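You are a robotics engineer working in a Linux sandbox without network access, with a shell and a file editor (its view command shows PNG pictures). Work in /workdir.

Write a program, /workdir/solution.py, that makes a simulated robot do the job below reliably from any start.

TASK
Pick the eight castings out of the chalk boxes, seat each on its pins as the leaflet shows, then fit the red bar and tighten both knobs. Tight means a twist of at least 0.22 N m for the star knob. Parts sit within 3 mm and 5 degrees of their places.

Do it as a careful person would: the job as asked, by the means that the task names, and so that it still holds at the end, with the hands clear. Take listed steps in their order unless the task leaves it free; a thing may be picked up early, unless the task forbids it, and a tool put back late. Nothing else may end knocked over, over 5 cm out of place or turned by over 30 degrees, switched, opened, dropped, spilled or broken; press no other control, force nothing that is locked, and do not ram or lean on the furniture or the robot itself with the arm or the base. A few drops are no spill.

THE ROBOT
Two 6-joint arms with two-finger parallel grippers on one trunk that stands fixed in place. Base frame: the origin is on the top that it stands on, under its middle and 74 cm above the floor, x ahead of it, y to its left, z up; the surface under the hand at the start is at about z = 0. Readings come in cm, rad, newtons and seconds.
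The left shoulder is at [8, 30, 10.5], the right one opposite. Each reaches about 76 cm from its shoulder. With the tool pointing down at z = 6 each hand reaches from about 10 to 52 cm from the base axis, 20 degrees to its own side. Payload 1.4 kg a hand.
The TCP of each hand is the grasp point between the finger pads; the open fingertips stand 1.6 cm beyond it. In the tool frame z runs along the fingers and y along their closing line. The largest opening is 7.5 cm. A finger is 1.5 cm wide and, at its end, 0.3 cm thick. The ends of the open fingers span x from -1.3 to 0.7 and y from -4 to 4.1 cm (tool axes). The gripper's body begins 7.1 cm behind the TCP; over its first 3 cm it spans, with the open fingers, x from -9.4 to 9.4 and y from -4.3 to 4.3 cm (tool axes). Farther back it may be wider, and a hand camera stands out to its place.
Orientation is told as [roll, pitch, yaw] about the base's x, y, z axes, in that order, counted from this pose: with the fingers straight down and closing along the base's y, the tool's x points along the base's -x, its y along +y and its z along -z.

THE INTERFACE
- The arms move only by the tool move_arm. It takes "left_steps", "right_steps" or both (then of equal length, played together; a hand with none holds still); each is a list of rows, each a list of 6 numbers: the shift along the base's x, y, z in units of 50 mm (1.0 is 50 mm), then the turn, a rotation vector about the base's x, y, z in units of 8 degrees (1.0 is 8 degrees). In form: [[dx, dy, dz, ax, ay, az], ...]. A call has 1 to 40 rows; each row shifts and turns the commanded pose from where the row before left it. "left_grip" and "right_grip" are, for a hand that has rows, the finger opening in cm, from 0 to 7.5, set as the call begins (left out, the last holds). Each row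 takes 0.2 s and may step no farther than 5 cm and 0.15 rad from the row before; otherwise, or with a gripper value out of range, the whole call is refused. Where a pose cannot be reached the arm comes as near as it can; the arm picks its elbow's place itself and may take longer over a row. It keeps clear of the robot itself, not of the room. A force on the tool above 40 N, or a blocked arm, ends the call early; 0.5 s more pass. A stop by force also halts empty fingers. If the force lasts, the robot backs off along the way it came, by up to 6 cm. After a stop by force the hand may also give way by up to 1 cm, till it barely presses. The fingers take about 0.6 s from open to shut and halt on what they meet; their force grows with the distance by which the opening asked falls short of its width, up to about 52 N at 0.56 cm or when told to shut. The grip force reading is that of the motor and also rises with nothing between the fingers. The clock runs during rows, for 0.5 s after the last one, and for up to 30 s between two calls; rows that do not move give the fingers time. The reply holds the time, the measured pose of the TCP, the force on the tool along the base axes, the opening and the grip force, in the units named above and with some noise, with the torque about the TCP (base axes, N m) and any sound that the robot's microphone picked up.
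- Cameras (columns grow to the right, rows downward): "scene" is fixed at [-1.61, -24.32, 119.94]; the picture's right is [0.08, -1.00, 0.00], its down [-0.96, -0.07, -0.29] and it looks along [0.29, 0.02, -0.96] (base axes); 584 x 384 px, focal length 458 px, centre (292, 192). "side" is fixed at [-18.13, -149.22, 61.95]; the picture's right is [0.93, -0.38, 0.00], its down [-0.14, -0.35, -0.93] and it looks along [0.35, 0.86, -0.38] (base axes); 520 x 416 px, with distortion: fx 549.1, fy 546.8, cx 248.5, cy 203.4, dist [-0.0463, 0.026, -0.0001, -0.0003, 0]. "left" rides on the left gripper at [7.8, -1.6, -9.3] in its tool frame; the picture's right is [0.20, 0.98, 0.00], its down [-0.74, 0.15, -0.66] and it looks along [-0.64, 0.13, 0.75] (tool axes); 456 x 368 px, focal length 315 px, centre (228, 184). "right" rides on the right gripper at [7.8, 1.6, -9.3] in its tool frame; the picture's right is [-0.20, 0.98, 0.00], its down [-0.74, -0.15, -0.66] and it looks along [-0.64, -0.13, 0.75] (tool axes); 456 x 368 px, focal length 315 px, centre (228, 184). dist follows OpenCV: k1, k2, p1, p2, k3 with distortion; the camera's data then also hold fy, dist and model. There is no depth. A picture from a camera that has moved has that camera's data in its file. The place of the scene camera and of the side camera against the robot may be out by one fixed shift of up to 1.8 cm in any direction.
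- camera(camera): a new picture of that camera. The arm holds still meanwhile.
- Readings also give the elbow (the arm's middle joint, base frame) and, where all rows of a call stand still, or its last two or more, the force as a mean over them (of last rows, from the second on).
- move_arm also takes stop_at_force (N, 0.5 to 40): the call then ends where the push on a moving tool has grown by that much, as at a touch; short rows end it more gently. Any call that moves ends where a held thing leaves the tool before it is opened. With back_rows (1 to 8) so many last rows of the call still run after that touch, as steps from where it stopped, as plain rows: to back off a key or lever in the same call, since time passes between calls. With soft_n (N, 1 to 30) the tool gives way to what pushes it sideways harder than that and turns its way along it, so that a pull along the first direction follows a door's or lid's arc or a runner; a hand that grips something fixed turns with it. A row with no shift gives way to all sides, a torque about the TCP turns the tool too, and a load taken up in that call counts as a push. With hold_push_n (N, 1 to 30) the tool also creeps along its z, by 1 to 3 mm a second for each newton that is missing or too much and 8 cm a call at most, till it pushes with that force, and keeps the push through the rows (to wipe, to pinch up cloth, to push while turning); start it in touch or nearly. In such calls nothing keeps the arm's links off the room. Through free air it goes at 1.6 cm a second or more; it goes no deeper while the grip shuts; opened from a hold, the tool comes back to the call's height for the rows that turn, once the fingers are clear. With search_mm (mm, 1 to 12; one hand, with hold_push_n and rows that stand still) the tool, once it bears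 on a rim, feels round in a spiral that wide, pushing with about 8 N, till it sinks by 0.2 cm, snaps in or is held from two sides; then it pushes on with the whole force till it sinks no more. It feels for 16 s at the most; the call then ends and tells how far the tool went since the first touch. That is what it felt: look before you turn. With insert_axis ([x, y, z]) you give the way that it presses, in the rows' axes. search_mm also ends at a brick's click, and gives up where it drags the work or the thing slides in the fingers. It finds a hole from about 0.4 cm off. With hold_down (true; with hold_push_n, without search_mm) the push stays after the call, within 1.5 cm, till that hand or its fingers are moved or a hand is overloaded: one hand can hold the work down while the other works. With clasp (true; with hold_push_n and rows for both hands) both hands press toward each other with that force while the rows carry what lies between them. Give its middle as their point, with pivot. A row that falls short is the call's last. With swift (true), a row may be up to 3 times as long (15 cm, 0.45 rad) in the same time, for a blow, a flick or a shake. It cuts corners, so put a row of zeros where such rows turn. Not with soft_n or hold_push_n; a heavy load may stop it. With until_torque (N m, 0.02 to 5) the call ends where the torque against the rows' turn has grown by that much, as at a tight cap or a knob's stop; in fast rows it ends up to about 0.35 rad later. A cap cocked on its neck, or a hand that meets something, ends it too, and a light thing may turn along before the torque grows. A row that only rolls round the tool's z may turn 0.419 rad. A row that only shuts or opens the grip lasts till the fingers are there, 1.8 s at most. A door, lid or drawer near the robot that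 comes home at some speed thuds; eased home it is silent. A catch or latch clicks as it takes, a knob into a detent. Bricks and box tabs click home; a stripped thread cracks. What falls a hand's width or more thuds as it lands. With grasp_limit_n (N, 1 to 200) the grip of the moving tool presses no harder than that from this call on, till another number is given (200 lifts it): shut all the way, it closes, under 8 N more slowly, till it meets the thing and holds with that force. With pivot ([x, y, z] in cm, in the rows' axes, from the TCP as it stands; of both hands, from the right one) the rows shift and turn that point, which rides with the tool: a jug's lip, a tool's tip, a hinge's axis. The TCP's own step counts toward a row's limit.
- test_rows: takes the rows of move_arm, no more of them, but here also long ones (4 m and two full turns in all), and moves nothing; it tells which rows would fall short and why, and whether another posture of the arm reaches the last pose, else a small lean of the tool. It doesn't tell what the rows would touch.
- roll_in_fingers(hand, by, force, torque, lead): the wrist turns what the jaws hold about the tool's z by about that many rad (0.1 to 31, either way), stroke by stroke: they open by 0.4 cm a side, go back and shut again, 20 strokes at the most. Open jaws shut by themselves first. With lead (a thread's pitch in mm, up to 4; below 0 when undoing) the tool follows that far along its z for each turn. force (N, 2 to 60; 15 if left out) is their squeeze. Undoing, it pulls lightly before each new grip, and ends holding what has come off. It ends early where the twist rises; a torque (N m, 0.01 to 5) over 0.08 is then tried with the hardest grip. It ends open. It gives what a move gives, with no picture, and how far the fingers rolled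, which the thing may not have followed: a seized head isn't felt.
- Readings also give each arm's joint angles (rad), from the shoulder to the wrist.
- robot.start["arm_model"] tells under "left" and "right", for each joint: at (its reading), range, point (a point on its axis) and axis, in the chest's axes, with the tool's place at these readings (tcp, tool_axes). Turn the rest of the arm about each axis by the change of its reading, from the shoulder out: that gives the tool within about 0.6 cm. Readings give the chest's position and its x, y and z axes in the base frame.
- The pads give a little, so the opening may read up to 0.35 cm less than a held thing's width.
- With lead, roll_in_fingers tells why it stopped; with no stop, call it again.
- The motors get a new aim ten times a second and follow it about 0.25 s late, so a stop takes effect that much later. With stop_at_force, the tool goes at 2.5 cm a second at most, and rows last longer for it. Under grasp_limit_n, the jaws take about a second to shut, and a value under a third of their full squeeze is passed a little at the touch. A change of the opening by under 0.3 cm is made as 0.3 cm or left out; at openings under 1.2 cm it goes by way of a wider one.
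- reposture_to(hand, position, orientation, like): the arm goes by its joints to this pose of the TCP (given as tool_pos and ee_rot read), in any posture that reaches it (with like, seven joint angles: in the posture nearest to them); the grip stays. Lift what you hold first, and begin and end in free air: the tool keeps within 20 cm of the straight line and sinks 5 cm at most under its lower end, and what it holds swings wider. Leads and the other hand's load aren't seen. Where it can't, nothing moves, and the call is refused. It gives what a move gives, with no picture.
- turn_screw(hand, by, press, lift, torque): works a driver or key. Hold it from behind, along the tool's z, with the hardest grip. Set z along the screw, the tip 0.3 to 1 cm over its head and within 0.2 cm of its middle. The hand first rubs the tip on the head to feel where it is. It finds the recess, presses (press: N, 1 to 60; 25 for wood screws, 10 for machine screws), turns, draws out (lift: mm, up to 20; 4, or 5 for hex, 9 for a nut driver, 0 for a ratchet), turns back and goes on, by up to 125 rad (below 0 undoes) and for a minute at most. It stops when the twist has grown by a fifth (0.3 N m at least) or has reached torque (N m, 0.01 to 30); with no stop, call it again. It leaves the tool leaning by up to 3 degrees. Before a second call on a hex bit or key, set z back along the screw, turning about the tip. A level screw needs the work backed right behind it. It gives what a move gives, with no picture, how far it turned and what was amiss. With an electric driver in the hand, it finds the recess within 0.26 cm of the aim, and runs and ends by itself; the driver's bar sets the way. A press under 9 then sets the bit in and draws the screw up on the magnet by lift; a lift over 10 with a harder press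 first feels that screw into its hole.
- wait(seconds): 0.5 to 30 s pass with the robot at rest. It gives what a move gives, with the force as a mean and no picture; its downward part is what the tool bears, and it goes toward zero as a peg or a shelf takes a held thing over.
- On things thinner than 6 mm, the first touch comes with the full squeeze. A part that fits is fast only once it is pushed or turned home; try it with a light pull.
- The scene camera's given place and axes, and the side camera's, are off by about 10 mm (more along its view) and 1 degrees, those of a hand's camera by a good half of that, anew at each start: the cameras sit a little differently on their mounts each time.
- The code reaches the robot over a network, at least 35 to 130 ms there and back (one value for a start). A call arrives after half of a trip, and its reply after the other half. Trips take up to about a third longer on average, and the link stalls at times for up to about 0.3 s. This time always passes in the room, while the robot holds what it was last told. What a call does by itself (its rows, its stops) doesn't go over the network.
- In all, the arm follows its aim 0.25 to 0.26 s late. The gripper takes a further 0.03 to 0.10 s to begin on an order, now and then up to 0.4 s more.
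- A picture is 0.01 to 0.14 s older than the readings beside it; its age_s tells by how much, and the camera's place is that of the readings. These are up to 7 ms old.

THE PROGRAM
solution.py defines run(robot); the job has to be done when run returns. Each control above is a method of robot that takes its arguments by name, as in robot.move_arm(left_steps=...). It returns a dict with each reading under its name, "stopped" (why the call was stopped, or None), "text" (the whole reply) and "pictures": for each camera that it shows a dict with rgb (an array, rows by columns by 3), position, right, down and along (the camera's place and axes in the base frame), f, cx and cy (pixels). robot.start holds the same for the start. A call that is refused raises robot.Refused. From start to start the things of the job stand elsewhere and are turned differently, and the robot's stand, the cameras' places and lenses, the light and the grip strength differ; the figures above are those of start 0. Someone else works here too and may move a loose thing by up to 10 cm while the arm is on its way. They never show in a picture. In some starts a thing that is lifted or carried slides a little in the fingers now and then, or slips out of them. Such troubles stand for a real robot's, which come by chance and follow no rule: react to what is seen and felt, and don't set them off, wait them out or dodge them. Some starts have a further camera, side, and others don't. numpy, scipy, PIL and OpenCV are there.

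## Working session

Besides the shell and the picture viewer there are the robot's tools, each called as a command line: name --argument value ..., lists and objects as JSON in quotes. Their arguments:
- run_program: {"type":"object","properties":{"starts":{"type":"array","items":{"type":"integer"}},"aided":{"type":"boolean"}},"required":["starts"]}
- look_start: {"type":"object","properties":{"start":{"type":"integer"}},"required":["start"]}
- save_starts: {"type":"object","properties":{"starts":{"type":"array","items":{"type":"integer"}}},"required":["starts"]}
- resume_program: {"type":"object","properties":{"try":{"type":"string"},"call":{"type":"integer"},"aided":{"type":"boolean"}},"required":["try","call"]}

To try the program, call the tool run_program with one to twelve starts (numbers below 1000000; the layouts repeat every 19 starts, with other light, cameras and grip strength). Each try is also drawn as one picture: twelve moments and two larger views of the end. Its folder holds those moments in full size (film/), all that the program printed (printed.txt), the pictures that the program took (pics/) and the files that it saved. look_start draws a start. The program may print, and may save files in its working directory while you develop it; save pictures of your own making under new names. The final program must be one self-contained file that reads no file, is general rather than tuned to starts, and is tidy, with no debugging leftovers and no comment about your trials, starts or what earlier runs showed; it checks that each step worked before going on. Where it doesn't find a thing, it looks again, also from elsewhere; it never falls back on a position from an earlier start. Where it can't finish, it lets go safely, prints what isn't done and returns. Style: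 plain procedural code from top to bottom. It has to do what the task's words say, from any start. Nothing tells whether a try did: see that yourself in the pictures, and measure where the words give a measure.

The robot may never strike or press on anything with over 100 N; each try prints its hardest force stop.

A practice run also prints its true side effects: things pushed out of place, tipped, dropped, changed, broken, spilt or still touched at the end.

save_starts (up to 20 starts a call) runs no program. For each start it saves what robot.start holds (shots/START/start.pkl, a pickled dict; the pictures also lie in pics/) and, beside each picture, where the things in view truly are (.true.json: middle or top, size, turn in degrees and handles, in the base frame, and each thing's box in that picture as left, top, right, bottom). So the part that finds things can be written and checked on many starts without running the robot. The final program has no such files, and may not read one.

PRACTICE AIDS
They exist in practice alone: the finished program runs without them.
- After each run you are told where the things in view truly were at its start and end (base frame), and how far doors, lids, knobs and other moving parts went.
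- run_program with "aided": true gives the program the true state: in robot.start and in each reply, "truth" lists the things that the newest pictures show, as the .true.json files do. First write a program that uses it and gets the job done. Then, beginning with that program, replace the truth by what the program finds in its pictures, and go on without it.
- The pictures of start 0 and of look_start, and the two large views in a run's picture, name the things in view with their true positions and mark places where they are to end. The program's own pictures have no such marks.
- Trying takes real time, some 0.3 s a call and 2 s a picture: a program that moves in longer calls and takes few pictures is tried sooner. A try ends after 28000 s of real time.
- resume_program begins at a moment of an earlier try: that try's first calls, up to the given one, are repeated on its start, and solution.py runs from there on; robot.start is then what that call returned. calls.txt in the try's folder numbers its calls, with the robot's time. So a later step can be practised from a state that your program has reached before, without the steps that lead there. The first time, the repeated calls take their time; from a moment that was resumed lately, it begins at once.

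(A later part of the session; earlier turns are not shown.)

View /workdir/v/a.png

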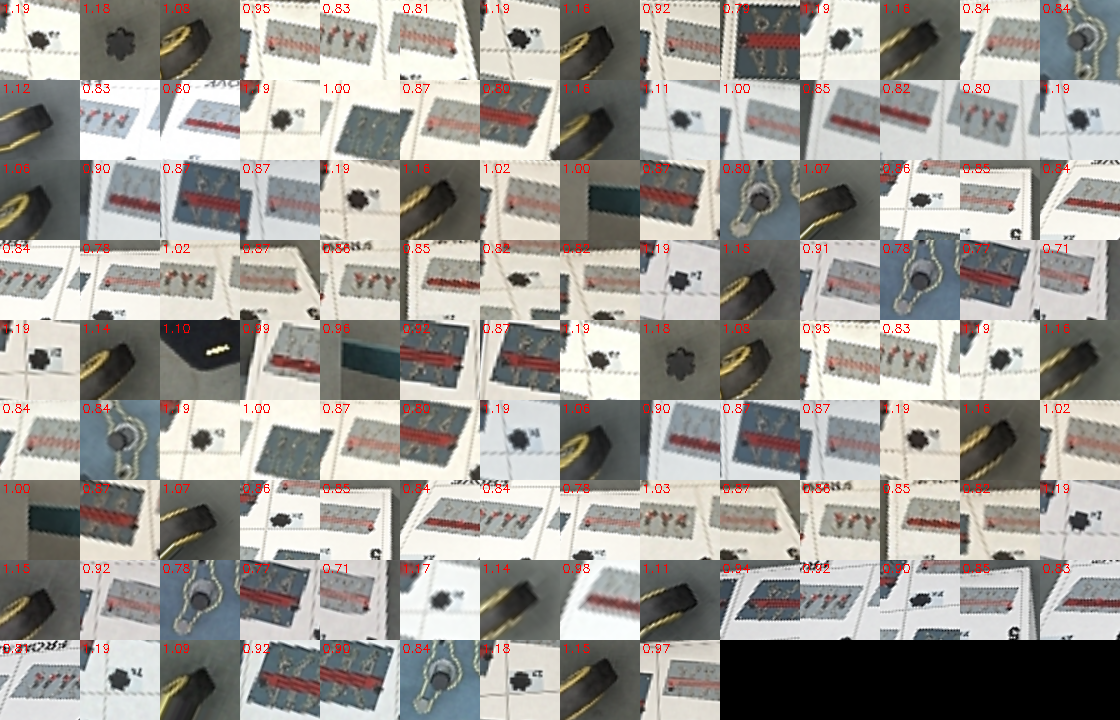

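```bash
cd /workdir && ls && wc -l src/*.py && cat src/00_head.py src/10_geom.py src/20_edges.py
```

```text
V.pkl
a1.py
a2.py
a3.py
a4.py
ba.py
ba2.pkl
ba2.py
ba3.py
ba4.py
build.sh
cal.py
dev.py
dv.py
e1.py
e2.py
e3.py
e4.py
e5.py
ed.py
fing.py
fing2.py
hooks.py
kin.py
lint.py
p1.txt
p2.txt
pics
pl.py
probeL.pkl
runs
shots
sol.py
solution.py
src
src_011
start0
t7.py
t_app.py
t_bias.py
t_cal.py
t_fr.py
t_hand.py
t_knob.py
t_ks.py
t_ks2.py
t_load.py
t_mv.py
t_near.py
t_plan.py
t_probe.py
t_probe2.py
t_sc2.py
t_scene.py
truth.py
v
views.pkl
vis.py
x1.py
x2.py
x3.py
  125 src/00_head.py
   95 src/10_geom.py
  114 src/20_edges.py
  173 src/30_models.py
  196 src/40_find.py
  280 src/50_arm.py
  155 src/60_see.py
  154 src/65_things.py
  105 src/70_plan.py
   16 src/75_fallen.py
  202 src/80_handle.py
   71 src/85_knob.py
   98 src/90_run.py
 1784 total
"""Load the pin jig: seat eight castings, fit the red keeper bar, tighten both star knobs.

Lengths are in cm and angles in rad. A pose is a 4 x 4 matrix. The scene camera gives the rough
places. The hand cameras give the exact ones: they see the fingers, the thing between them and
the yellow outlines on the jig in one picture, so the arms' own errors drop out.
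"""
import cv2
import numpy as np
from numpy.linalg import inv, norm
from scipy.ndimage import map_coordinates
from scipy.spatial.distance import cdist
from scipy.spatial.transform import Rotation

DEG = np.pi / 180
PIXEL_WEIGHT = 0.5

# ---------------------------------------------------------------- the robot

SIDES = ("left", "right")
BASE = {"left": (6.0, 30.0), "right": (6.0, -30.0)}
SHOULDER_Z, SHOULDER_OUT, UPPER_ARM, FOREARM = 10.5, 2.0, 26.4, (24.5, 6.0)
WRIST, HAND, TCP_OUT = 7.39, 16.64, 4.4
DOWN = np.diag([-1.0, 1.0, -1.0, 1.0])
JOINT_RANGE = {"left": np.array([[-1.7, -1.2, 0.6, -1.5, -1.45, -2.03], [2.55, 2.0, 3.0, 1.52, 1.45, 2.03]]),
               "right": np.array([[-2.55, -1.2, 0.6, -1.5, -1.45, -2.03], [1.7, 2.0, 3.0, 1.52, 1.45, 2.03]])}
# Friction makes a joint trail its command by about TRAIL; LEVER is its distance from the tool.
TRAIL = np.array([0.4, 1.35, 1.2, 1.25, 0.97, 0.8]) * DEG
LEVER = np.array([40.0, 40.0, 36.0, 25.0, 18.0, 8.0])
# How far each joint gives, per cm of lever, under the weight of the bar.
GIVE = np.array([0.0, 0.05, 0.03, 0.3, 0.3, 0.3]) * DEG
# Postures of the left arm: drawn in, turned out of the other's way, and out of the scene camera's view.
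TUCKED = np.array([0.0, 0.0, 1.55, 1.35, 0.0, 0.0])
ASIDE = np.array([1.1, 0.0, 1.55, 1.35, 0.0, 0.0])
AWAY = np.array([2.45, 0.5, 1.2, 1.2, 0.0, 0.0])
OPEN, TIP = 7.5, 1.6
# The hand may lean about its closing line, fingers outward, to reach farther.
LEANS = np.array([-24, -16, -8, 0, 8, 16, 24, 32, 38, 44]) * DEG
CAMERA_AT, VIEW_RAY = np.array([7.8, 0.0, -9.3]), np.array([-0.49, 0.0, 0.872])
# A finger's outline as its camera sees it, in tool axes, y counted from the gripping face.
FINGER_OUTLINE = np.array([[0.52, 2.23, -4.33], [0.57, 0.85, -1.17], [0.62, 0.31, 1.56],
                           [0.56, 0.05, 1.5], [-0.55, 0.04, 1.46], [-2.81, 0.12, -0.99]])
# Its cross sections: z, least x, greatest x, inner y, outer y.
FINGER_SECTIONS = [(1.55, -0.55, 0.62, 0.0, 0.3), (-1.15, -2.9, 0.6, 0.05, 0.85),
                   (-4.3, -5.8, 0.7, 0.15, 2.3), (-7.0, -7.5, 0.9, 0.3, 3.6)]
# The arms refuse poses at which one of these balls (x, y, z, radius in tool axes) meets the robot's
# body, taken as upright rounded boxes: x, y, half length, half width, height, rounding.
GUARDS = np.array([(x, way * y, z, radius) for way in (-1, 1) for x, y, z, radius in
                   [(0.3, 4.9, -2.8, 1.3), (-0.5, 3.4, -4.8, 3.3), (-4.8, 0.6, -7.4, 6.9), (-4.8, 6.2, -5.6, 1.3),
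                    (8.9, 2.0, -9.4, 2.0)]])
BODY = [(6, 30, 0, 0, 10.65, 5.8), (6, 30, 4.0, 11.8, 3.7, 0), (6, -30, 0, 0, 10.65, 5.8), (6, -30, 4.0, 11.8, 3.7, 0),
        (0, 0, 0, 0, 100, 4.0)]
POST_ROOM = 7.5

# ---------------------------------------------------------------- the work

# A casting is a set of bosses (x, y, radius, bore radius) joined by webs (boss, boss, half
# width at each end). Boss 0 lies under the bar; x points from there to the edge of the jig.
CASTING_HEIGHT, WEB_HEIGHT, WEB_RIB = 2.0, 1.1, (0.25, 1.5)
SHAPES = {
    "steering arm": dict(bosses=[(0, 0, 1.1, 0.5), (3.4, 0, 1.1, 0.5), (8.2, 2.6, 1.2, 0.6)],
                         webs=[(0, 1, 0.92, 0.92), (1, 2, 0.92, 0.72)], pinned=[0, 2]),
    "hub carrier": dict(bosses=[(0, 0, 1.1, 0.5), (4.4, 0, 2.1, 1.3), (8.4, 2.4, 0.9, 0.4)],
                        webs=[(0, 1, 0.82, 1.3), (1, 2, 1.1, 0.61)], pinned=[0, 1]),
    "drop link": dict(bosses=[(0, 0, 1.1, 0.5), (8.0, 0, 1.5, 0.8)],
                      webs=[(0, 1, 0.71, 0.9)], pinned=[0, 1]),
    "caliper bracket": dict(bosses=[(0, 0, 1.1, 0.5), (8.4, 0, 1.1, 0.5), (3.0, 2.9, 1.0, 0.4)],
                            webs=[(0, 1, 0.61, 0.61), (1, 2, 0.61, 0.61), (0, 2, 0.61, 0.61)], pinned=[0, 1]),
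    "wishbone": dict(bosses=[(0, 0, 1.1, 0.5), (7.8, 1.8, 1.0, 0.5), (7.8, -1.8, 1.0, 0.5)],
                     webs=[(0, 1, 0.62, 0.62), (0, 2, 0.62, 0.62)], pinned=[0, 1, 2]),
}
# Where the jaws take each shape: x, y, the directions of the jaws' faces in degrees, width, cost.
# Grips that cost ROUGH_GRIP or more serve mainly to move a casting to a handier place.
ROUGH_GRIP, SECOND_MOVE = 2.0, 40.0
GRIPS = {
    "steering arm": [(5.4, 1.1, [28], 1.7, 0.2), (3.37, 0.12, [14], 2.3, 0.6), (8.3, 2.65, [8, 48], 2.4, 2.0),
                     (8.4, 2.7, [-5, 62], 2.5, 3.0), (-0.2, 0, [-15, 15], 2.3, 2.5), (-0.3, 0, [-30, 30], 2.4, 3.5)],
    "hub carrier": [(4.4, 0, [5, 15, 25], 4.2, 0.0), (4.4, 0, [-5, 35], 4.2, 0.4), (4.4, 0, [-15, 45], 4.2, 1.0),
                    (4.4, 0, [-25, 55], 4.3, 2.5)],
    "drop link": [(4.2, 0, [0], 1.65, 0.0), (8.0, 0, [-25, -12, 12, 25], 3.0, 2.0), (8.2, 0, [-40, 40], 3.1, 3.0)],
    "caliper bracket": [(3.0, 1.65, [0], 4.5, 0.0), (3.0, 1.6, [-10, 10], 4.6, 2.0), (8.6, 0, [-28, -14], 2.4, 3.0),
                        (-0.3, -0.1, [22, 37], 2.5, 3.5)],
    "wishbone": [(4.8, 0, [0], 3.9, 0.0), (7.8, 0, [0], 5.6, 2.0), (-0.2, 0, [-15, 15], 2.3, 3.0),
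                 (-0.3, 0, [-30, 30], 2.4, 4.0)],
}
# The nests in the leaflet's order: shape, hand (-1 is its mirror image), row, y on the jig.
NESTS = {
    "far steering arm": ("steering arm", 1, 1, 9.48), "far hub carrier": ("hub carrier", -1, 1, 4.21),
    "drop link": ("drop link", 1, 1, -3.61), "far caliper bracket": ("caliper bracket", -1, 1, -9.43),
    "near caliper bracket": ("caliper bracket", 1, -1, 12.23), "wishbone": ("wishbone", 1, -1, 3.61),
    "near steering arm": ("steering arm", -1, -1, -4.97), "near hub carrier": ("hub carrier", 1, -1, -10.23),
}
ROW_X, OUTLINE_GAP = 1.52, 0.1
# The jig's origin is the middle of its plate's top.
PLATE_HALF, PLATE_TOP = (12.5, 17.8), 1.2
PAD_TOP, INNER_PIN_TOP, PIN_TOP, POST_TOP, STUD_TOP, STUD_Y = 0.6, 2.4, 3.7, 2.6, 4.5, 15.8
JIG_CELL = 0.05
RIM_IN, RIM_OUT, RIM_Z, RING_POINTS = 0.01, 0.04, 0.03, 28
BAR_HALF, BAR_THICK, RIB_HALF, RIB_TOP = (17.2, 2.2), 0.8, (11.0, 0.6), 2.4
KNOB_HEIGHT, KNOB_HUB, STAR_FOOT, STAR_CORE, LOBE_OUT, LOBE_RADIUS = 2.7, 0.8, 1.57, 1.39, 1.376, 0.53
# A knob drops by LEAD_IN onto its stud before the thread takes. It is turned on to TIGHT (N m).
LEAD_IN, PITCH, TIGHT = 0.33, 0.125, 0.6
# A thing is lined up HOVER over its pins. If it doesn't go on, it is aimed a little aside the next time.
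HOVER = 0.5
NUDGES = [(0, 0), (0, 0), (0.17, 0), (-0.17, 0), (0, 0.17), (0, -0.17)]
# How far from its nest a thing may seem to lie, along its own axes, when it is on its pins.
IN_NEST = {"casting": (0.35, 0.35, 0.35), "bar": (0.8, 0.35, 0.5), "knob": (0.5, 0.5, 0.5)}
LEAFLET_SLOPE, WALL_X = 2.75, 75.0
# The robot's post and the feet of its arms: x, y, radius, height.
FIXTURES = [(0, 0, 6.5, 4.0), (0, 0, 4.0, 100.0), (6, 30, 5.5, 30.0), (6, -30, 5.5, 30.0)]
# The height maps: corner and number of cells.
MAP, MAP_CELL = (np.array([-30.0, -105.0]), (440, 840)), 0.25
# Where things are looked for: corner and size.
TABLE = np.array([-10.0, -90.0]), (85, 180)

# ---------------------------------------------------------------- the belief

# One vector holds what the hand cameras teach: the jig's x, y, yaw and z, the x, y and yaw of the
# loose thing in view, and for each arm six joint offsets, two sags and the camera's tilt.
JIG_AT, LOOSE_AT = slice(0, 4), slice(4, 7)
ARM_AT = {"left": slice(7, 18), "right": slice(18, 29)}
DOUBT = np.r_[4.0, 4.0, 0.05, 0.1, 4.0, 4.0, 0.5, np.tile(np.repeat([2.0, 0.7, 0.6], [6, 2, 3]) * DEG, 2)]
VIEW_NOISE = np.array([0.3 * DEG] * 3 + [0.12] * 3)
# How far a fit may stray from its prior, for a thing on the table and for one in the hand.
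ON_TABLE = np.array([0.015, 0.015, 0.1, 0.6, 0.6, 0.3])
IN_HAND = np.array([0.03, 0.03, 0.1, 0.3, 0.3, 0.1])

# ---------------------------------------------------------------- poses

def turn(x=0.0, y=0.0, z=0.0):
    """The pose that turns by this rotation vector."""
    T = np.eye(4)
    T[:3, :3] = cv2.Rodrigues(np.array([x, y, z], float))[0]
    return T


def shift(x=0.0, y=0.0, z=0.0):
    T = np.eye(4)
    T[:3, 3] = x, y, z
    return T


def flat(x, y, yaw, z=0.0):
    """The pose of a thing that lies level."""
    return shift(x, y, z) @ turn(z=yaw)


def twist(v):
    """The pose of six numbers: rotation vector, then shift."""
    return shift(*v[3:6]) @ turn(*v[:3])


def untwist(T):
    return np.r_[Rotation.from_matrix(T[:3, :3]).as_rotvec(), T[:3, 3]]


def yaw_of(T):
    return np.arctan2(T[1, 0] - T[0, 1], T[0, 0] + T[1, 1])


def tilt_of(T):
    return np.arccos(np.clip(T[2, 2], -1, 1))


def levelled(T, z=None):
    return flat(T[0, 3], T[1, 3], yaw_of(T), T[2, 3] if z is None else z)


def apply(T, points):
    return np.asarray(points) @ T[:3, :3].T + T[:3, 3]


def apply_each(poses, points):
    return np.swapaxes(poses[..., :3, :3] @ points.T + poses[..., :3, 3:], -1, -2)


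def at_height(xy, z):
    xy = np.asarray(xy, float)
    return np.concatenate([xy, np.broadcast_to(z, xy.shape[:-1])[..., None]], -1)


def spokes(count):
    angles = np.arange(count) * 2 * np.pi / count
    return np.c_[np.cos(angles), np.sin(angles)]


def hinge(axis, angles):
    """A stack of poses that turn about the x, y or z axis (0, 1, 2)."""
    T = np.tile(np.eye(4), np.shape(angles) + (1, 1))
    i, j = (axis + 1) % 3, (axis + 2) % 3
    T[..., i, i] = T[..., j, j] = np.cos(angles)
    T[..., j, i], T[..., i, j] = np.sin(angles), -np.sin(angles)
    return T


def forward(side, q):
    """The tool's pose at joint angles (azimuth, shoulder, elbow, pitch, yaw, roll), or a stack of such."""
    azimuth, shoulder, elbow, pitch, yaw, roll = np.moveaxis(q, -1, 0)
    return (shift(*BASE[side], SHOULDER_Z) @ hinge(2, azimuth) @ shift(SHOULDER_OUT) @ hinge(1, shoulder)
            @ shift(z=UPPER_ARM) @ hinge(1, elbow - np.pi / 2) @ shift(FOREARM[0], 0, FOREARM[1])
            @ hinge(1, pitch - np.pi / 2) @ shift(z=-WRIST) @ hinge(0, yaw) @ shift(z=-HAND)
            @ hinge(2, roll) @ shift(-TCP_OUT) @ DOWN)


def inverse(side, T):
    """The joint angles for one tool pose or a stack of them. Too far a pose gives a straight elbow."""
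    x, z = T[..., :3, 0], T[..., :3, 2]
    w = T[..., :3, 3] - TCP_OUT * x - HAND * z - [*BASE[side], SHOULDER_Z]
    azimuth = np.arctan2(w[..., 1], w[..., 0])
    c, s = np.cos(azimuth), np.sin(azimuth)
    yaw = np.arcsin(np.clip(c * z[..., 1] - s * z[..., 0], -1, 1))
    pitch = np.arctan2(-c * z[..., 0] - s * z[..., 1], -z[..., 2])
    ahead = np.stack([c * np.cos(pitch), s * np.cos(pitch), -np.sin(pitch)], -1)
    roll = np.arctan2(-(x * np.cross(ahead, z)).sum(-1), -(x * ahead).sum(-1))
    r = np.hypot(w[..., 0], w[..., 1]) - SHOULDER_OUT + WRIST * np.sin(pitch)
    h = w[..., 2] + WRIST * np.cos(pitch)
    length = np.hypot(*FOREARM)
    bend = np.arccos(np.clip((r * r + h * h - UPPER_ARM ** 2 - length ** 2) / (2 * UPPER_ARM * length), -1, 1))
    shoulder = np.arctan2(r, h) - np.arctan2(length * np.sin(bend), UPPER_ARM + length * np.cos(bend))
    elbow = bend + np.arctan2(FOREARM[1], FOREARM[0])
    return np.stack([azimuth, shoulder, elbow, pitch + np.pi - shoulder - elbow, yaw, roll], -1)

# ---------------------------------------------------------------- pictures and edges

def prepared(picture):
    """Adds the given camera pose and the channels that the finders work on."""
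    rgb = picture["rgb"].astype(np.float32)
    axes = Rotation.from_matrix(np.c_[picture["right"], picture["down"], picture["along"]])
    given = shift(*picture["position"])
    given[:3, :3] = axes.as_matrix()
    red, green, blue, shade = (cv2.GaussianBlur(np.log(channel + 30), (0, 0), 0.7)
                               for channel in (*cv2.split(rgb), rgb.mean(2)))
    return dict(picture, given=given, pose=given, colour=rgb, shade=shade, red=red - green, blue=blue - red,
                hidden=np.zeros_like(shade))


def project(pic, T, points):
    """The pixels of points of a thing whose pose is T."""
    p = apply(inv(pic["pose"]) @ T, points)
    return p[..., :2] / np.maximum(p[..., 2:], 0.1) * pic["f"] + [pic["cx"], pic["cy"]]


def on_plane(pic, camera, pixels, z):
    """Where the rays of these pixels meet the plane at height z, and how far off that is."""
    rays = at_height((pixels - [pic["cx"], pic["cy"]]) / pic["f"], 1.0) @ camera[:3, :3].T
    depth = (z - camera[2, 3]) / np.minimum(rays[..., 2], -1e-3)
    return camera[:2, 3] + rays[..., :2] * depth[..., None], depth


def sample(image, pixels):
    if not pixels.size:
        return np.zeros(pixels.shape[:-1], np.float32)
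    uv = (pixels.reshape(-1, pixels.shape[-2], 2) - 0.5).astype(np.float32)
    values = [cv2.remap(image, uv[i:i + 30000], None, cv2.INTER_LINEAR, borderMode=cv2.BORDER_REPLICATE)
              for i in range(0, len(uv), 30000)]
    return np.concatenate(values).reshape(pixels.shape[:-1] + image.shape[2:])


def in_sight(pic, pixels):
    rows, columns = pic["hidden"].shape
    inside = ((pixels > 2) & (pixels < [columns - 2, rows - 2])).all(-1)
    return inside & (sample(pic["hidden"], pixels) < 0.5)


def edge_points(points, along, brighter):
    """Edge model: each point with a step along its edge and a step toward the brighter side."""
    return np.stack([points, points + 0.02 * along, points + 0.02 * brighter], 1)


def level_edges(xy, z, brighter):
    return edge_points(at_height(xy, z), at_height(brighter[:, ::-1] * [-1, 1], 0.0), at_height(brighter, 0.0))


def edge_pixels(pic, T, edges):
    uv = project(pic, T, edges)
    normal = (uv[:, 1] - uv[:, 0])[:, ::-1] * [-1, 1]
    normal *= (np.sign((normal * (uv[:, 2] - uv[:, 0])).sum(1)) / (norm(normal, axis=1) + 1e-9))[:, None]
    return uv[:, 0], normal


def best_shift(pic, channel, edges, T, shifts, blur=1.5):
    """Of T moved by each of these shifts, the pose whose edges match best, and its score."""
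    image = cv2.GaussianBlur(pic[channel], (0, 0), blur)
    normal = edge_pixels(pic, T, edges)[1] * blur
    uv = project(pic, T, edges[:, 0] + shifts[:, None])
    slope = sample(image, uv + normal) - sample(image, uv - normal)
    score = (np.tanh(slope / 0.12) * in_sight(pic, uv)).mean(1)
    return T @ shift(*shifts[score.argmax()]), score.max()


def linearised(function, v):
    value = function(v)
    return value, np.stack([(function(v + 1e-3 * d) - value) / 1e-3 for d in np.eye(len(v))], 1)


def solve(residuals, v, steps, soft):
    """Gauss-Newton steps on robustly weighted pixel errors and a unit prior: result and covariance."""
    for _ in range(steps):
        r, jacobian = linearised(residuals, v)
        weighted = jacobian.T / (1 + (r / soft) ** 2) * PIXEL_WEIGHT
        covariance = inv(weighted @ jacobian + np.eye(len(v)))
        v = v - covariance @ (weighted @ r + v)
    return v, covariance


def fit_edges(pic, channel, edges, prior, spread, start=None, reaches=(6, 4, 2.5, 1.5)):
    """The pose near the prior that lays the model on the picture's edges.

    spread is the prior's uncertainty as a twist. The result also has the pose's covariance, the
    share of the model that is in sight, and the share of that which lies on edges.
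    """
    v = np.zeros(6) if start is None else untwist(inv(prior) @ start) / spread
    for reach in reaches:
        uv, normal = edge_pixels(pic, prior @ twist(v * spread), edges)
        steps = np.arange(-reach - 1, reach + 1.1, 0.25)
        profile = sample(pic[channel], uv[:, None] + steps[:, None] * normal[:, None])
        slope, steps = profile[:, 8:] - profile[:, :-8], steps[4:-4]
        pick = (slope * np.exp(-0.5 * (steps / reach) ** 2)).argmax(1)
        seen = in_sight(pic, uv)
        good = seen & (slope[np.arange(len(uv)), pick] > 0.06) & (abs(steps[pick]) < reach)
        goal = ((uv + steps[pick, None] * normal) * normal).sum(1)

        def errors(v):
            return ((project(pic, prior @ twist(v * spread), edges[:, 0]) * normal).sum(1) - goal)[good]

        v, covariance = solve(errors, v, 3, reach / 3)
    good[good] = abs(errors(v)) < 1.0
    return dict(pose=prior @ twist(v * spread), covariance=covariance * np.outer(spread, spread),
                good=good, seen=seen.mean(), match=good.sum() / max(seen.sum(), 25))


def grid_of(*spans):
    """All points of a grid, each axis given as (half width, step)."""
    axes = [np.arange(-half, half + 1e-6, step) for half, step in spans]
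    return np.stack(np.meshgrid(*axes, indexing="ij"), -1).reshape(-1, len(spans))
```

```bash
cd /workdir && cat src/30_models.py src/40_find.py
```

```text
# ---------------------------------------------------------------- models of the things

def casting_shape(name):
    """Bosses, webs and nest of a casting, about the middle of its underside."""
    shape, hand, row, y = NESTS[name]
    bosses = np.array(SHAPES[shape]["bosses"], float) * [1, hand, 1, 1]
    middle = bosses[:, :2].mean(0)
    bosses[:, :2] -= middle
    grips = [(x - middle[0], hand * y - middle[1], hand * angle * DEG + half, width, cost)
             for x, y, angles, width, cost in GRIPS[shape] for angle in angles for half in (0, np.pi)]
    return dict(SHAPES[shape], name=name, bosses=bosses, grips=grips,
                nest=flat(row * ROW_X, y, np.pi * (row < 0), PAD_TOP) @ shift(*middle))


def prism(circles, foot, top, step=0.2):
    """The convex solid round these circles (x, y, radius): outline points, their normals, and its two heights."""
    circles, ring = np.array(circles, float), spokes(72)[np.arange(73) % 72]
    outer = circles[(ring @ circles[:, :2].T + circles[:, 2]).argmax(1)]
    line = outer[:, :2] + outer[:, 2:] * ring
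    length = np.r_[0, np.cumsum(norm(np.diff(line, axis=0), axis=1))]
    stops = np.linspace(0, length[-1], int(length[-1] / step), endpoint=False)
    columns = np.stack([np.interp(stops, length, column) for column in np.c_[line, ring].T], 1)
    return columns[:, :2], columns[:, 2:], foot, top


def solid(prisms):
    """A thing made of these prisms, with points all over it and its outermost points."""
    points = []
    for xy, normals, foot, top in prisms:
        inner = grid_of(*[(half, MAP_CELL / 2) for half in np.ptp(xy, axis=0) / 2]) + (xy.max(0) + xy.min(0)) / 2
        inner = inner[(inner @ normals.T <= (xy * normals).sum(1)).all(1)]
        points += [at_height(inner, foot), at_height(inner, top)]
        points += [at_height(xy, z) for z in np.linspace(foot, top, int((top - foot) / 0.2) + 2)]
    points = np.concatenate(points)
    ways = grid_of(*[(1, 0.25)] * 3)
    return dict(prisms=prisms, relief=points, hull=points[np.unique((ways @ points.T).argmax(1))])


def casting_model(name):
    model = casting_shape(name)
    bosses, ring = model["bosses"], spokes(RING_POINTS)
    rims = [level_edges(np.r_[b[:2] + ring * (b[3] + RIM_IN), b[:2] + ring * (b[2] - RIM_OUT)],
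                        CASTING_HEIGHT - RIM_Z, np.r_[ring, -ring]) for b in bosses]
    prisms = [prism([b[:3]], 0.0, CASTING_HEIGHT) for b in bosses]
    for i, j, half_i, half_j in model["webs"]:
        prisms += [prism([(*bosses[i, :2], half_i), (*bosses[j, :2], half_j)], 0.0, WEB_HEIGHT),
                   prism([(*bosses[i, :2], WEB_RIB[0]), (*bosses[j, :2], WEB_RIB[0])], WEB_HEIGHT, WEB_RIB[1])]
    return dict(model, kind="casting", channel="shade", rims=np.concatenate(rims), weight=0.15, turns=1,
                marks=at_height(bosses[model["pinned"], :2], 0.0), entry=PIN_TOP - PAD_TOP,
                **solid(prisms), **grip_table(model["grips"], 0.35))


def bar_model():
    corners = grid_of((1, 2), (1, 2))
    prisms = [prism(at_height(corners * np.subtract(BAR_HALF, 0.6), 0.6), 0.0, BAR_THICK),
              prism(at_height(corners * np.subtract(RIB_HALF, 0.1), 0.1), BAR_THICK, RIB_TOP, 0.3)]
    grips = [(0.0, 0.0, yaw, 2 * RIB_HALF[1], 0.0) for yaw in (0, np.pi)]
    return dict(name="red bar", kind="bar", channel="red", polarity=-1, weight=1.0, turns=2, nest=flat(0, 0, np.pi / 2, POST_TOP),
                marks=np.array([(-STUD_Y, 0, 0), (STUD_Y, 0, 0)]), entry=STUD_TOP - POST_TOP,
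                **solid(prisms), **grip_table(grips, BAR_THICK + 0.4))


def knob_model(name, way):
    star = [(0, 0, STAR_CORE)] + [(*LOBE_OUT * lobe, LOBE_RADIUS) for lobe in spokes(6)]
    prisms = [prism([circle], STAR_FOOT + 0.05, KNOB_HEIGHT - 0.05, 0.14) for circle in star]
    prisms.append(prism([(0, 0, KNOB_HUB)], 0.1, STAR_FOOT))
    width = 2 * (LOBE_OUT * np.sin(60 * DEG) + LOBE_RADIUS)
    grips = [(0.0, 0.0, k * 15 * DEG, *((3.8, ROUGH_GRIP) if k % 4 else (width, 0.0))) for k in range(24)]
    return dict(name=name, kind="knob", channel="shade", polarity=1, weight=0.0, turns=24, marks=np.zeros((1, 3)),
                nest=flat(0, way * STUD_Y, 0, POST_TOP + BAR_THICK), entry=STUD_TOP - POST_TOP - BAR_THICK,
                **solid(prisms), **grip_table(grips, 1.0))


def grip_table(grips, floor):
    """Each grip at each lean, as the tool's pose on the thing, with the fingertips at height floor."""
    table = []
    for x, y, yaw, width, cost in grips:
        for lean in LEANS:
            pose = flat(x, y, yaw) @ turn(y=-lean) @ DOWN @ shift(0.25 * np.sin(3 * lean), 0, -0.85)
            lowest = apply(pose, [(-0.55, 0, TIP), (0.6, 0, TIP)])[:, 2].min()
            table.append((shift(z=floor - lowest) @ pose, width, lean, cost >= ROUGH_GRIP,
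                          cost + ((lean - 6 * DEG) / 0.35) ** 2))
    columns = dict(zip(("grips", "widths", "leans", "rough", "costs"), map(np.array, zip(*table))))
    return dict(columns, setbacks={side: np.zeros(len(table)) for side in SIDES})


def silhouette(model, pic, T):
    """The edge model of the outline that a thing at this pose shows to the camera, as if darker than all behind it."""
    to_camera, edges = inv(pic["pose"]) @ T, []
    eye, cover = inv(to_camera)[:3, 3], np.zeros(pic["shade"].shape, np.float32)
    for xy, normals, foot, top in model["prisms"]:
        facing = ((eye[:2] - xy) * normals).sum(1) > 0
        for z, shown in ((top, eye[2] > top), (foot, eye[2] < foot)):
            rim = level_edges(xy, z, normals)
            rim[:, 2, 2] += 0.02 if z == top else -0.02
            edges.append(rim[facing != shown])
        heights = np.arange(foot + 0.1, top, 0.2)
        for k in np.flatnonzero(facing != np.roll(facing, 1)):
            points = at_height(np.tile(xy[k], (len(heights), 1)), heights)
            edges.append(edge_points(points, np.array([0, 0, 1.0]), at_height(normals[k], 0.0)))
        corners = np.r_[at_height(xy, foot), at_height(xy, top)]
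        corners = project(pic, T, corners[apply(to_camera, corners)[:, 2] > 1.5])
        if len(corners):
            cv2.fillConvexPoly(cover, cv2.convexHull((corners * 8 - 4).astype(np.int32)), 1.0, shift=3)
    edges = np.concatenate(edges)
    uv, normal = edge_pixels(pic, T, edges)
    return edges[(sample(cover, (uv + 2.5 * normal)[None])[0] < 0.3) | ~in_sight(pic, uv)]


def edges_of(model, pic, T):
    """A casting's bright rims; of the bar or a knob, the outline that it shows to this camera."""
    if "rims" in model:
        return model["rims"]
    edges = silhouette(model, pic, T)
    edges[:, 2] = edges[:, 0] + model["polarity"] * (edges[:, 2] - edges[:, 0])
    return edges


def outline_distance(model, xy):
    """How far points lie outside a casting's outline, seen from above."""
    bosses = model["bosses"]
    distance = (norm(xy[:, None] - bosses[:, :2], axis=2) - bosses[:, 2]).min(1)
    for i, j, half_i, half_j in model["webs"]:
        start, span = bosses[i, :2], bosses[j, :2] - bosses[i, :2]
        t = np.clip((xy - start) @ span / (span @ span), 0, 1)
        distance = np.minimum(distance, norm(xy - start - t[:, None] * span, axis=1) - half_i - t * (half_j - half_i))
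    return distance


def jig_map():
    """The distance to the nearest yellow outline, on a grid of JIG_CELL over the plate."""
    xy = grid_of((PLATE_HALF[0] + 2, JIG_CELL), (PLATE_HALF[1] + 2, JIG_CELL))
    distance = np.min([outline_distance(model, apply(inv(model["nest"]), at_height(xy, 0.0))[:, :2])
                       for model in map(casting_shape, NESTS)], 0) - OUTLINE_GAP
    return distance.reshape(len(np.unique(xy[:, 0])), -1)


def jig_relief():
    """Points on top of the jig's plate, pins and studs."""
    points = [at_height(grid_of((PLATE_HALF[0], MAP_CELL / 2), (PLATE_HALF[1], MAP_CELL / 2)), 0.0)]
    for model in map(casting_shape, NESTS):
        for x, y, _, bore in model["bosses"]:
            points.append(disc(*apply(model["nest"], (x, y, 0))[:2], bore, PAD_TOP))
        for (x, y, _, bore), top in zip(model["bosses"][model["pinned"]], (INNER_PIN_TOP, PIN_TOP, PIN_TOP)):
            points.append(disc(*apply(model["nest"], (x, y, 0))[:2], bore, top))
    for y in (-STUD_Y, STUD_Y):
        points += [disc(0, y, 1.0, POST_TOP), disc(0, y, 0.4, STUD_TOP)]
    return np.concatenate(points)


def finger_edges(gap):
    edges = []
    for way in (-1, 1):
        corners = (FINGER_OUTLINE + [0, gap / 2, 0]) * [1, way, 1]
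        outward = [(0, way, 0), (0, way, 0), (0, 0, 1), (-0.5, -way, 0.5), (-1, -way, 0)]
        for start, end, out, count in zip(corners, corners[1:], outward, (10, 10, 3, 4, 14)):
            points = start + (np.arange(count)[:, None] + 0.5) / count * (end - start)
            edges.append(edge_points(points, (end - start) / norm(end - start), np.array(out, float)))
    return np.concatenate(edges)


def finger_mask(pic, tool, gap):
    """1 where the hand hides the view of its own camera."""
    mask = np.zeros(pic["shade"].shape, np.uint8)
    for way in (-1, 1):
        corners = [project(pic, tool, [(x, way * (gap / 2 + y), z) for x, y in
                                       ((back, inner), (front, inner), (front, outer))])
                   for z, back, front, inner, outer in FINGER_SECTIONS]
        for pair in zip(corners, corners[1:]):
            cv2.fillConvexPoly(mask, cv2.convexHull(np.concatenate(pair).astype(np.int32)), 1)
    mask[-45:] = 1
    return cv2.dilate(mask, np.ones((7, 7), np.uint8)).astype(np.float32)

# ---------------------------------------------------------------- finding things in a picture

def yellow_lines(pic):
    """The pixels along the middle of thin yellow lines."""
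    rgb = np.log(pic["colour"] + 30)
    yellow = cv2.GaussianBlur((rgb[..., 0] + rgb[..., 1]) / 2 - rgb[..., 2], (0, 0), 1.3)
    gy, gx = np.gradient(yellow)
    gxy, gxx = np.gradient(gx)
    gyy = np.gradient(gy, axis=0)
    curve = (gxx + gyy) / 2 - np.hypot((gxx - gyy) / 2, gxy)
    angle = 0.5 * np.arctan2(2 * gxy, gxx - gyy) + np.pi / 2
    nx, ny = np.cos(angle), np.sin(angle)
    step = -(gx * nx + gy * ny) / np.minimum(curve, -1e-6)
    around = cv2.blur(pic["shade"], (9, 9))
    line = (curve < -0.014) & (abs(step) < 0.6) & (pic["shade"] > around) & (pic["red"] < 0.25) & (pic["hidden"] == 0)
    rows, columns = np.nonzero(line)
    return np.c_[columns + 0.5 + (step * nx)[line], rows + 0.5 + (step * ny)[line]]


def off_outline(outlines, xy):
    cells = (xy + np.add(PLATE_HALF, 2)) / JIG_CELL
    return map_coordinates(outlines, np.moveaxis(cells, -1, 0), order=1, mode="nearest")


def fit_jig(pic, outlines, prior, spread, search):
    """The jig's pose that lays its outlines on the picture's yellow lines, and how many points agree."""
    pixels = yellow_lines(pic)
    xy, depth = on_plane(pic, inv(prior) @ pic["pose"], pixels, 0.0)
    near = (abs(xy) < np.add(PLATE_HALF, search)).all(1)
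    pixels, xy, scale = pixels[near], xy[near], pic["f"] / depth[near]
    if len(pixels) < 60:
        return dict(count=0, match=0.0)
    shifts = grid_of((search, 0.2), (search, 0.2))
    score = np.exp(-(off_outline(outlines, xy[::1 + len(xy) // 400] - shifts[:, None]) / 0.25) ** 2).mean(1)

    def errors(v):
        camera = inv(prior @ twist(v * spread)) @ pic["pose"]
        return off_outline(outlines, on_plane(pic, camera, pixels, 0.0)[0]) * scale

    v = np.r_[0, 0, 0, shifts[score.argmax()], 0] / spread
    for soft in (6, 3, 1.5, 0.7):
        v, covariance = solve(errors, v, 3, soft)
    agree = abs(errors(v)) < 0.8
    return dict(pose=prior @ twist(v * spread), covariance=covariance * np.outer(spread, spread),
                count=agree.sum(), match=agree.mean())


def top_view(pic, channel, corner, size, cell, z):
    """A channel resampled on the plane at height z, rows along x and columns along y."""
    x, y = (corner[i] + cell * np.arange(int(size[i] / cell)) for i in (0, 1))
    points = at_height(np.stack(np.meshgrid(x, y, indexing="ij"), -1), z)
    pixels = project(pic, np.eye(4), points)
    return sample(pic[channel], pixels), in_sight(pic, pixels)


def peaks(image, floor, apart, most):
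    """The highest local maxima, as (row, column)."""
    top = (image >= cv2.dilate(image, np.ones((apart, apart), np.uint8))) & (image > floor)
    return np.argwhere(top)[np.argsort(-image[top])[:most]]


def ring_response(view, visible, radius, bore, cell):
    """How much each place of a top view looks like a bright boss with a dark bore."""
    reach = int((radius + 0.45) / cell)
    r = np.hypot(*np.mgrid[-reach:reach + 1, -reach:reach + 1]) * cell
    zones = [r < bore, (r > bore + 0.08) & (r < radius - 0.05), (r > radius + 0.08) & (r < radius + 0.45)]
    hole, face, rim = (cv2.filter2D(view, -1, (zone / zone.sum()).astype(np.float32)) for zone in zones)
    quarters = []
    for way in spokes(4):
        zone = zones[1] & (np.tensordot(way, np.mgrid[-reach:reach + 1, -reach:reach + 1], 1) * cell > 0.6 * r)
        quarters.append(cv2.filter2D(view, -1, (zone / zone.sum()).astype(np.float32)))
    return np.where(visible, np.minimum(np.min(quarters, 0) - hole, 2 * (face - rim) + 0.1), 0).astype(np.float32)


def casting_template(model, blur):
    """Points on and around a casting, with the shade expected there."""
    xy = grid_of((7.0, 0.2), (5.0, 0.2))
    outside = outline_distance(model, xy)
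    r = norm(xy[:, None] - model["bosses"][:, :2], axis=2)

    def smooth(values, width):
        return cv2.GaussianBlur(values.reshape(71, -1).astype(np.float32), (0, 0), width / 0.2).ravel()

    def within(radii):
        return np.clip((radii - r).max(1) / 0.2 + 0.5, 0, 1)

    value = np.where(outside < -0.1, 0.15, -0.6 * smooth(outside < 0, 0.8))
    value += within(model["bosses"][:, 2] - 0.05) * (0.5 - value)
    value += within(model["bosses"][:, 3]) * (-0.7 - value)
    z = np.select([within(model["bosses"][:, 2] + 0.3) > 0, outside < 0], [CASTING_HEIGHT, WEB_HEIGHT], 0.7)
    return at_height(xy, z)[outside < 0.6], smooth(value, blur)[outside < 0.6]


def likeness(pic, template, poses):
    """The correlation of the picture with a template at each pose, less for what is out of sight."""
    points, value = template
    pixels = project(pic, np.eye(4), apply_each(poses, points))
    weight = in_sight(pic, pixels).astype(np.float32)
    count = weight.sum(1, keepdims=True) + 1e-6
    seen = sample(pic["shade"], pixels)
    seen = (seen - (seen * weight).sum(1, keepdims=True) / count) * weight
    value = (value - (value * weight).sum(1, keepdims=True) / count) * weight
    spread = ((seen ** 2).sum(1) + 0.05 ** 2 * count[:, 0]) * ((value ** 2).sum(1) + 1e-6)
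    return (seen * value).sum(1) / np.sqrt(spread) * np.sqrt(weight.mean(1))


def spot_castings(pic, models, corner, size, cell):
    """Likely places of these castings on the table within an area: (likeness, name, pose), best first."""
    view, visible = top_view(pic, "shade", corner, size, cell, CASTING_HEIGHT)
    rings = {(r, bore): ring_response(view, visible, r, bore, cell)
             for r, bore in {tuple(b[2:]) for model in models for b in model["bosses"]}}
    loose = {key: cv2.dilate(image, np.ones((3, 3), np.uint8)) for key, image in rings.items()}
    angles = np.arange(180) * 2 * DEG
    turns = np.array([turn(z=angle)[:2, :2] for angle in angles])
    blur = max(0.08, 0.6 * pic["pose"][2, 3] / pic["f"])
    found = []
    for model in models:
        bosses, template, tried = model["bosses"], casting_template(model, blur), []
        for anchor in bosses[:2]:
            spots = corner + cell * peaks(rings[tuple(anchor[2:])], 0.03, int(1.2 / cell) | 1, 60)
            places = spots[:, None, None] + np.einsum("aij,bj->abi", turns, bosses[:, :2] - anchor[:2])
            for spot, place in zip(spots, places):
                cells = (place - corner)[..., ::-1] / cell + 0.5
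                fit = np.mean([np.tanh(sample(loose[tuple(b[2:])], cells[None, :, i])[0] / 0.2)
                               for i, b in enumerate(bosses)], 0)
                tried += [(fit[a], flat(*spot, angles[a]) @ shift(*-anchor[:2]))
                          for a, _ in peaks(fit[:, None], 0.1, 9, 3)]
        poses = np.array([T for _, T in sorted(tried, key=lambda entry: -entry[0])[:60]]).reshape(-1, 4, 4)
        if not len(poses):
            continue
        for T in poses[np.argsort(-likeness(pic, template, poses))[:6]]:
            for step in (0.2, 0.1, 0.1):
                options = T @ np.array([flat(x * step, y * step, a * step / 4) for x, y, a in grid_of(*[(1, 1)] * 3)])
                scores = likeness(pic, template, options)
                T = options[scores.argmax()]
            found.append((scores.max(), model["name"], T))
    return sorted(found, key=lambda entry: -entry[0])


def spot_rectangle(pic, channel, half, z):
    """The place on the table of a rectangle that stands out in this channel: (likeness, pose)."""
    view, visible = top_view(pic, channel, *TABLE, 0.5, z)
    view = np.where(visible, np.clip((view - np.median(view[visible])) / 0.3, 0, 1), 0.3).astype(np.float32)
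    reach = np.ceil(np.hypot(*half) + 3)
    xy = grid_of((reach, 0.5), (reach, 0.5))
    best = (0.0, np.eye(4))
    for angle in np.arange(-90, 90, 2) * DEG:
        outside = (abs(xy @ turn(z=angle)[:2, :2]) - half).max(1).reshape(int(4 * reach + 1), -1)
        inner, rim = outside < 0, (outside > 0.5) & (outside < 3)
        response = cv2.filter2D(view, -1, (inner / inner.sum() - rim / rim.sum()).astype(np.float32))
        if response.max() > best[0]:
            cell = np.unravel_index(response.argmax(), response.shape)
            best = (response.max(), flat(*(TABLE[0] + 0.5 * np.array(cell)), angle))
    return best


def spot_knobs(pic, corner, size, cell):
    """Likely places of knobs within an area, as discs darker and less green than the table: (likeness, pose)."""
    pic = dict(pic, knob=pic["shade"] - 3 * (pic["red"] + pic["blue"] / 2))
    view, visible = top_view(pic, "knob", corner, size, cell, KNOB_HEIGHT - 0.5)
    reach, found = int(3.6 / cell), []
    offsets = np.mgrid[-reach:reach + 1, -reach:reach + 1] * cell
    r = np.hypot(*offsets)
    inner, outer = [], []
    for way in spokes(6):
        sector = np.tensordot(way, offsets, 1) >= 0.8 * r
        for means, zone in ((inner, sector & (r < 1.5)), (outer, sector & (r > 2.6) & (r < 3.6))):
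            means.append(cv2.filter2D(view, -1, (zone / zone.sum()).astype(np.float32)))
    around = np.median(outer, 0)
    contrast = np.minimum(around - np.max(inner, 0), 0.4) - np.sort(abs(outer - around), 0)[3] / 2
    visible[[0, 1, 2, -3, -2, -1]] = visible[:, [0, 1, 2, -3, -2, -1]] = False
    contrast = np.where(visible, cv2.blur(contrast, (3, 3)), 0).astype(np.float32)
    for spot in map(tuple, peaks(contrast, 0.1, int(4 / cell) | 1, 16)):
        dark = view < 0.4 * around[spot] + 0.6 * np.mean(inner, 0)[spot]
        labels = cv2.connectedComponents(dark.astype(np.uint8))[1]
        if (labels == labels[spot]).sum() * cell ** 2 < 25:
            found.append((3 * contrast[spot], flat(*(corner + cell * np.array(spot)), 0.0)))
    return found


def spot_leaflet(pic, jig):
    """The ends of the foot of the leaflet's stand: the near edge of the white area beyond the jig."""
    corner, cell = jig[:2, 3] + [8, -50], 0.25
    view, visible = top_view(pic, "shade", corner, (36, 100), cell, 0.0)
    table = np.median(top_view(pic, "shade", corner - [25, 0], (25, 100), 1.0, 0.0)[0])
    white = cv2.morphologyEx((visible & (view > table + 0.25)).astype(np.uint8), cv2.MORPH_CLOSE, np.ones((5, 5)))
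    count, labels, stats, _ = cv2.connectedComponentsWithStats(white)
    if count < 2 or stats[1:, cv2.CC_STAT_AREA].max() * cell ** 2 < 100:
        return None
    area = labels == 1 + stats[1:, cv2.CC_STAT_AREA].argmax()
    columns = np.flatnonzero(area.any(0))
    front = corner + cell * np.c_[area.argmax(0)[columns], columns]
    lines = [(slope, x) for slope in np.arange(-0.5, 0.5, 0.01) for x in front[::8] @ [1, -slope]]
    on_line = max((abs(front @ [1, -slope] - x) < 0.5 for slope, x in lines), key=np.sum)
    return front[on_line][[0, -1]]
```

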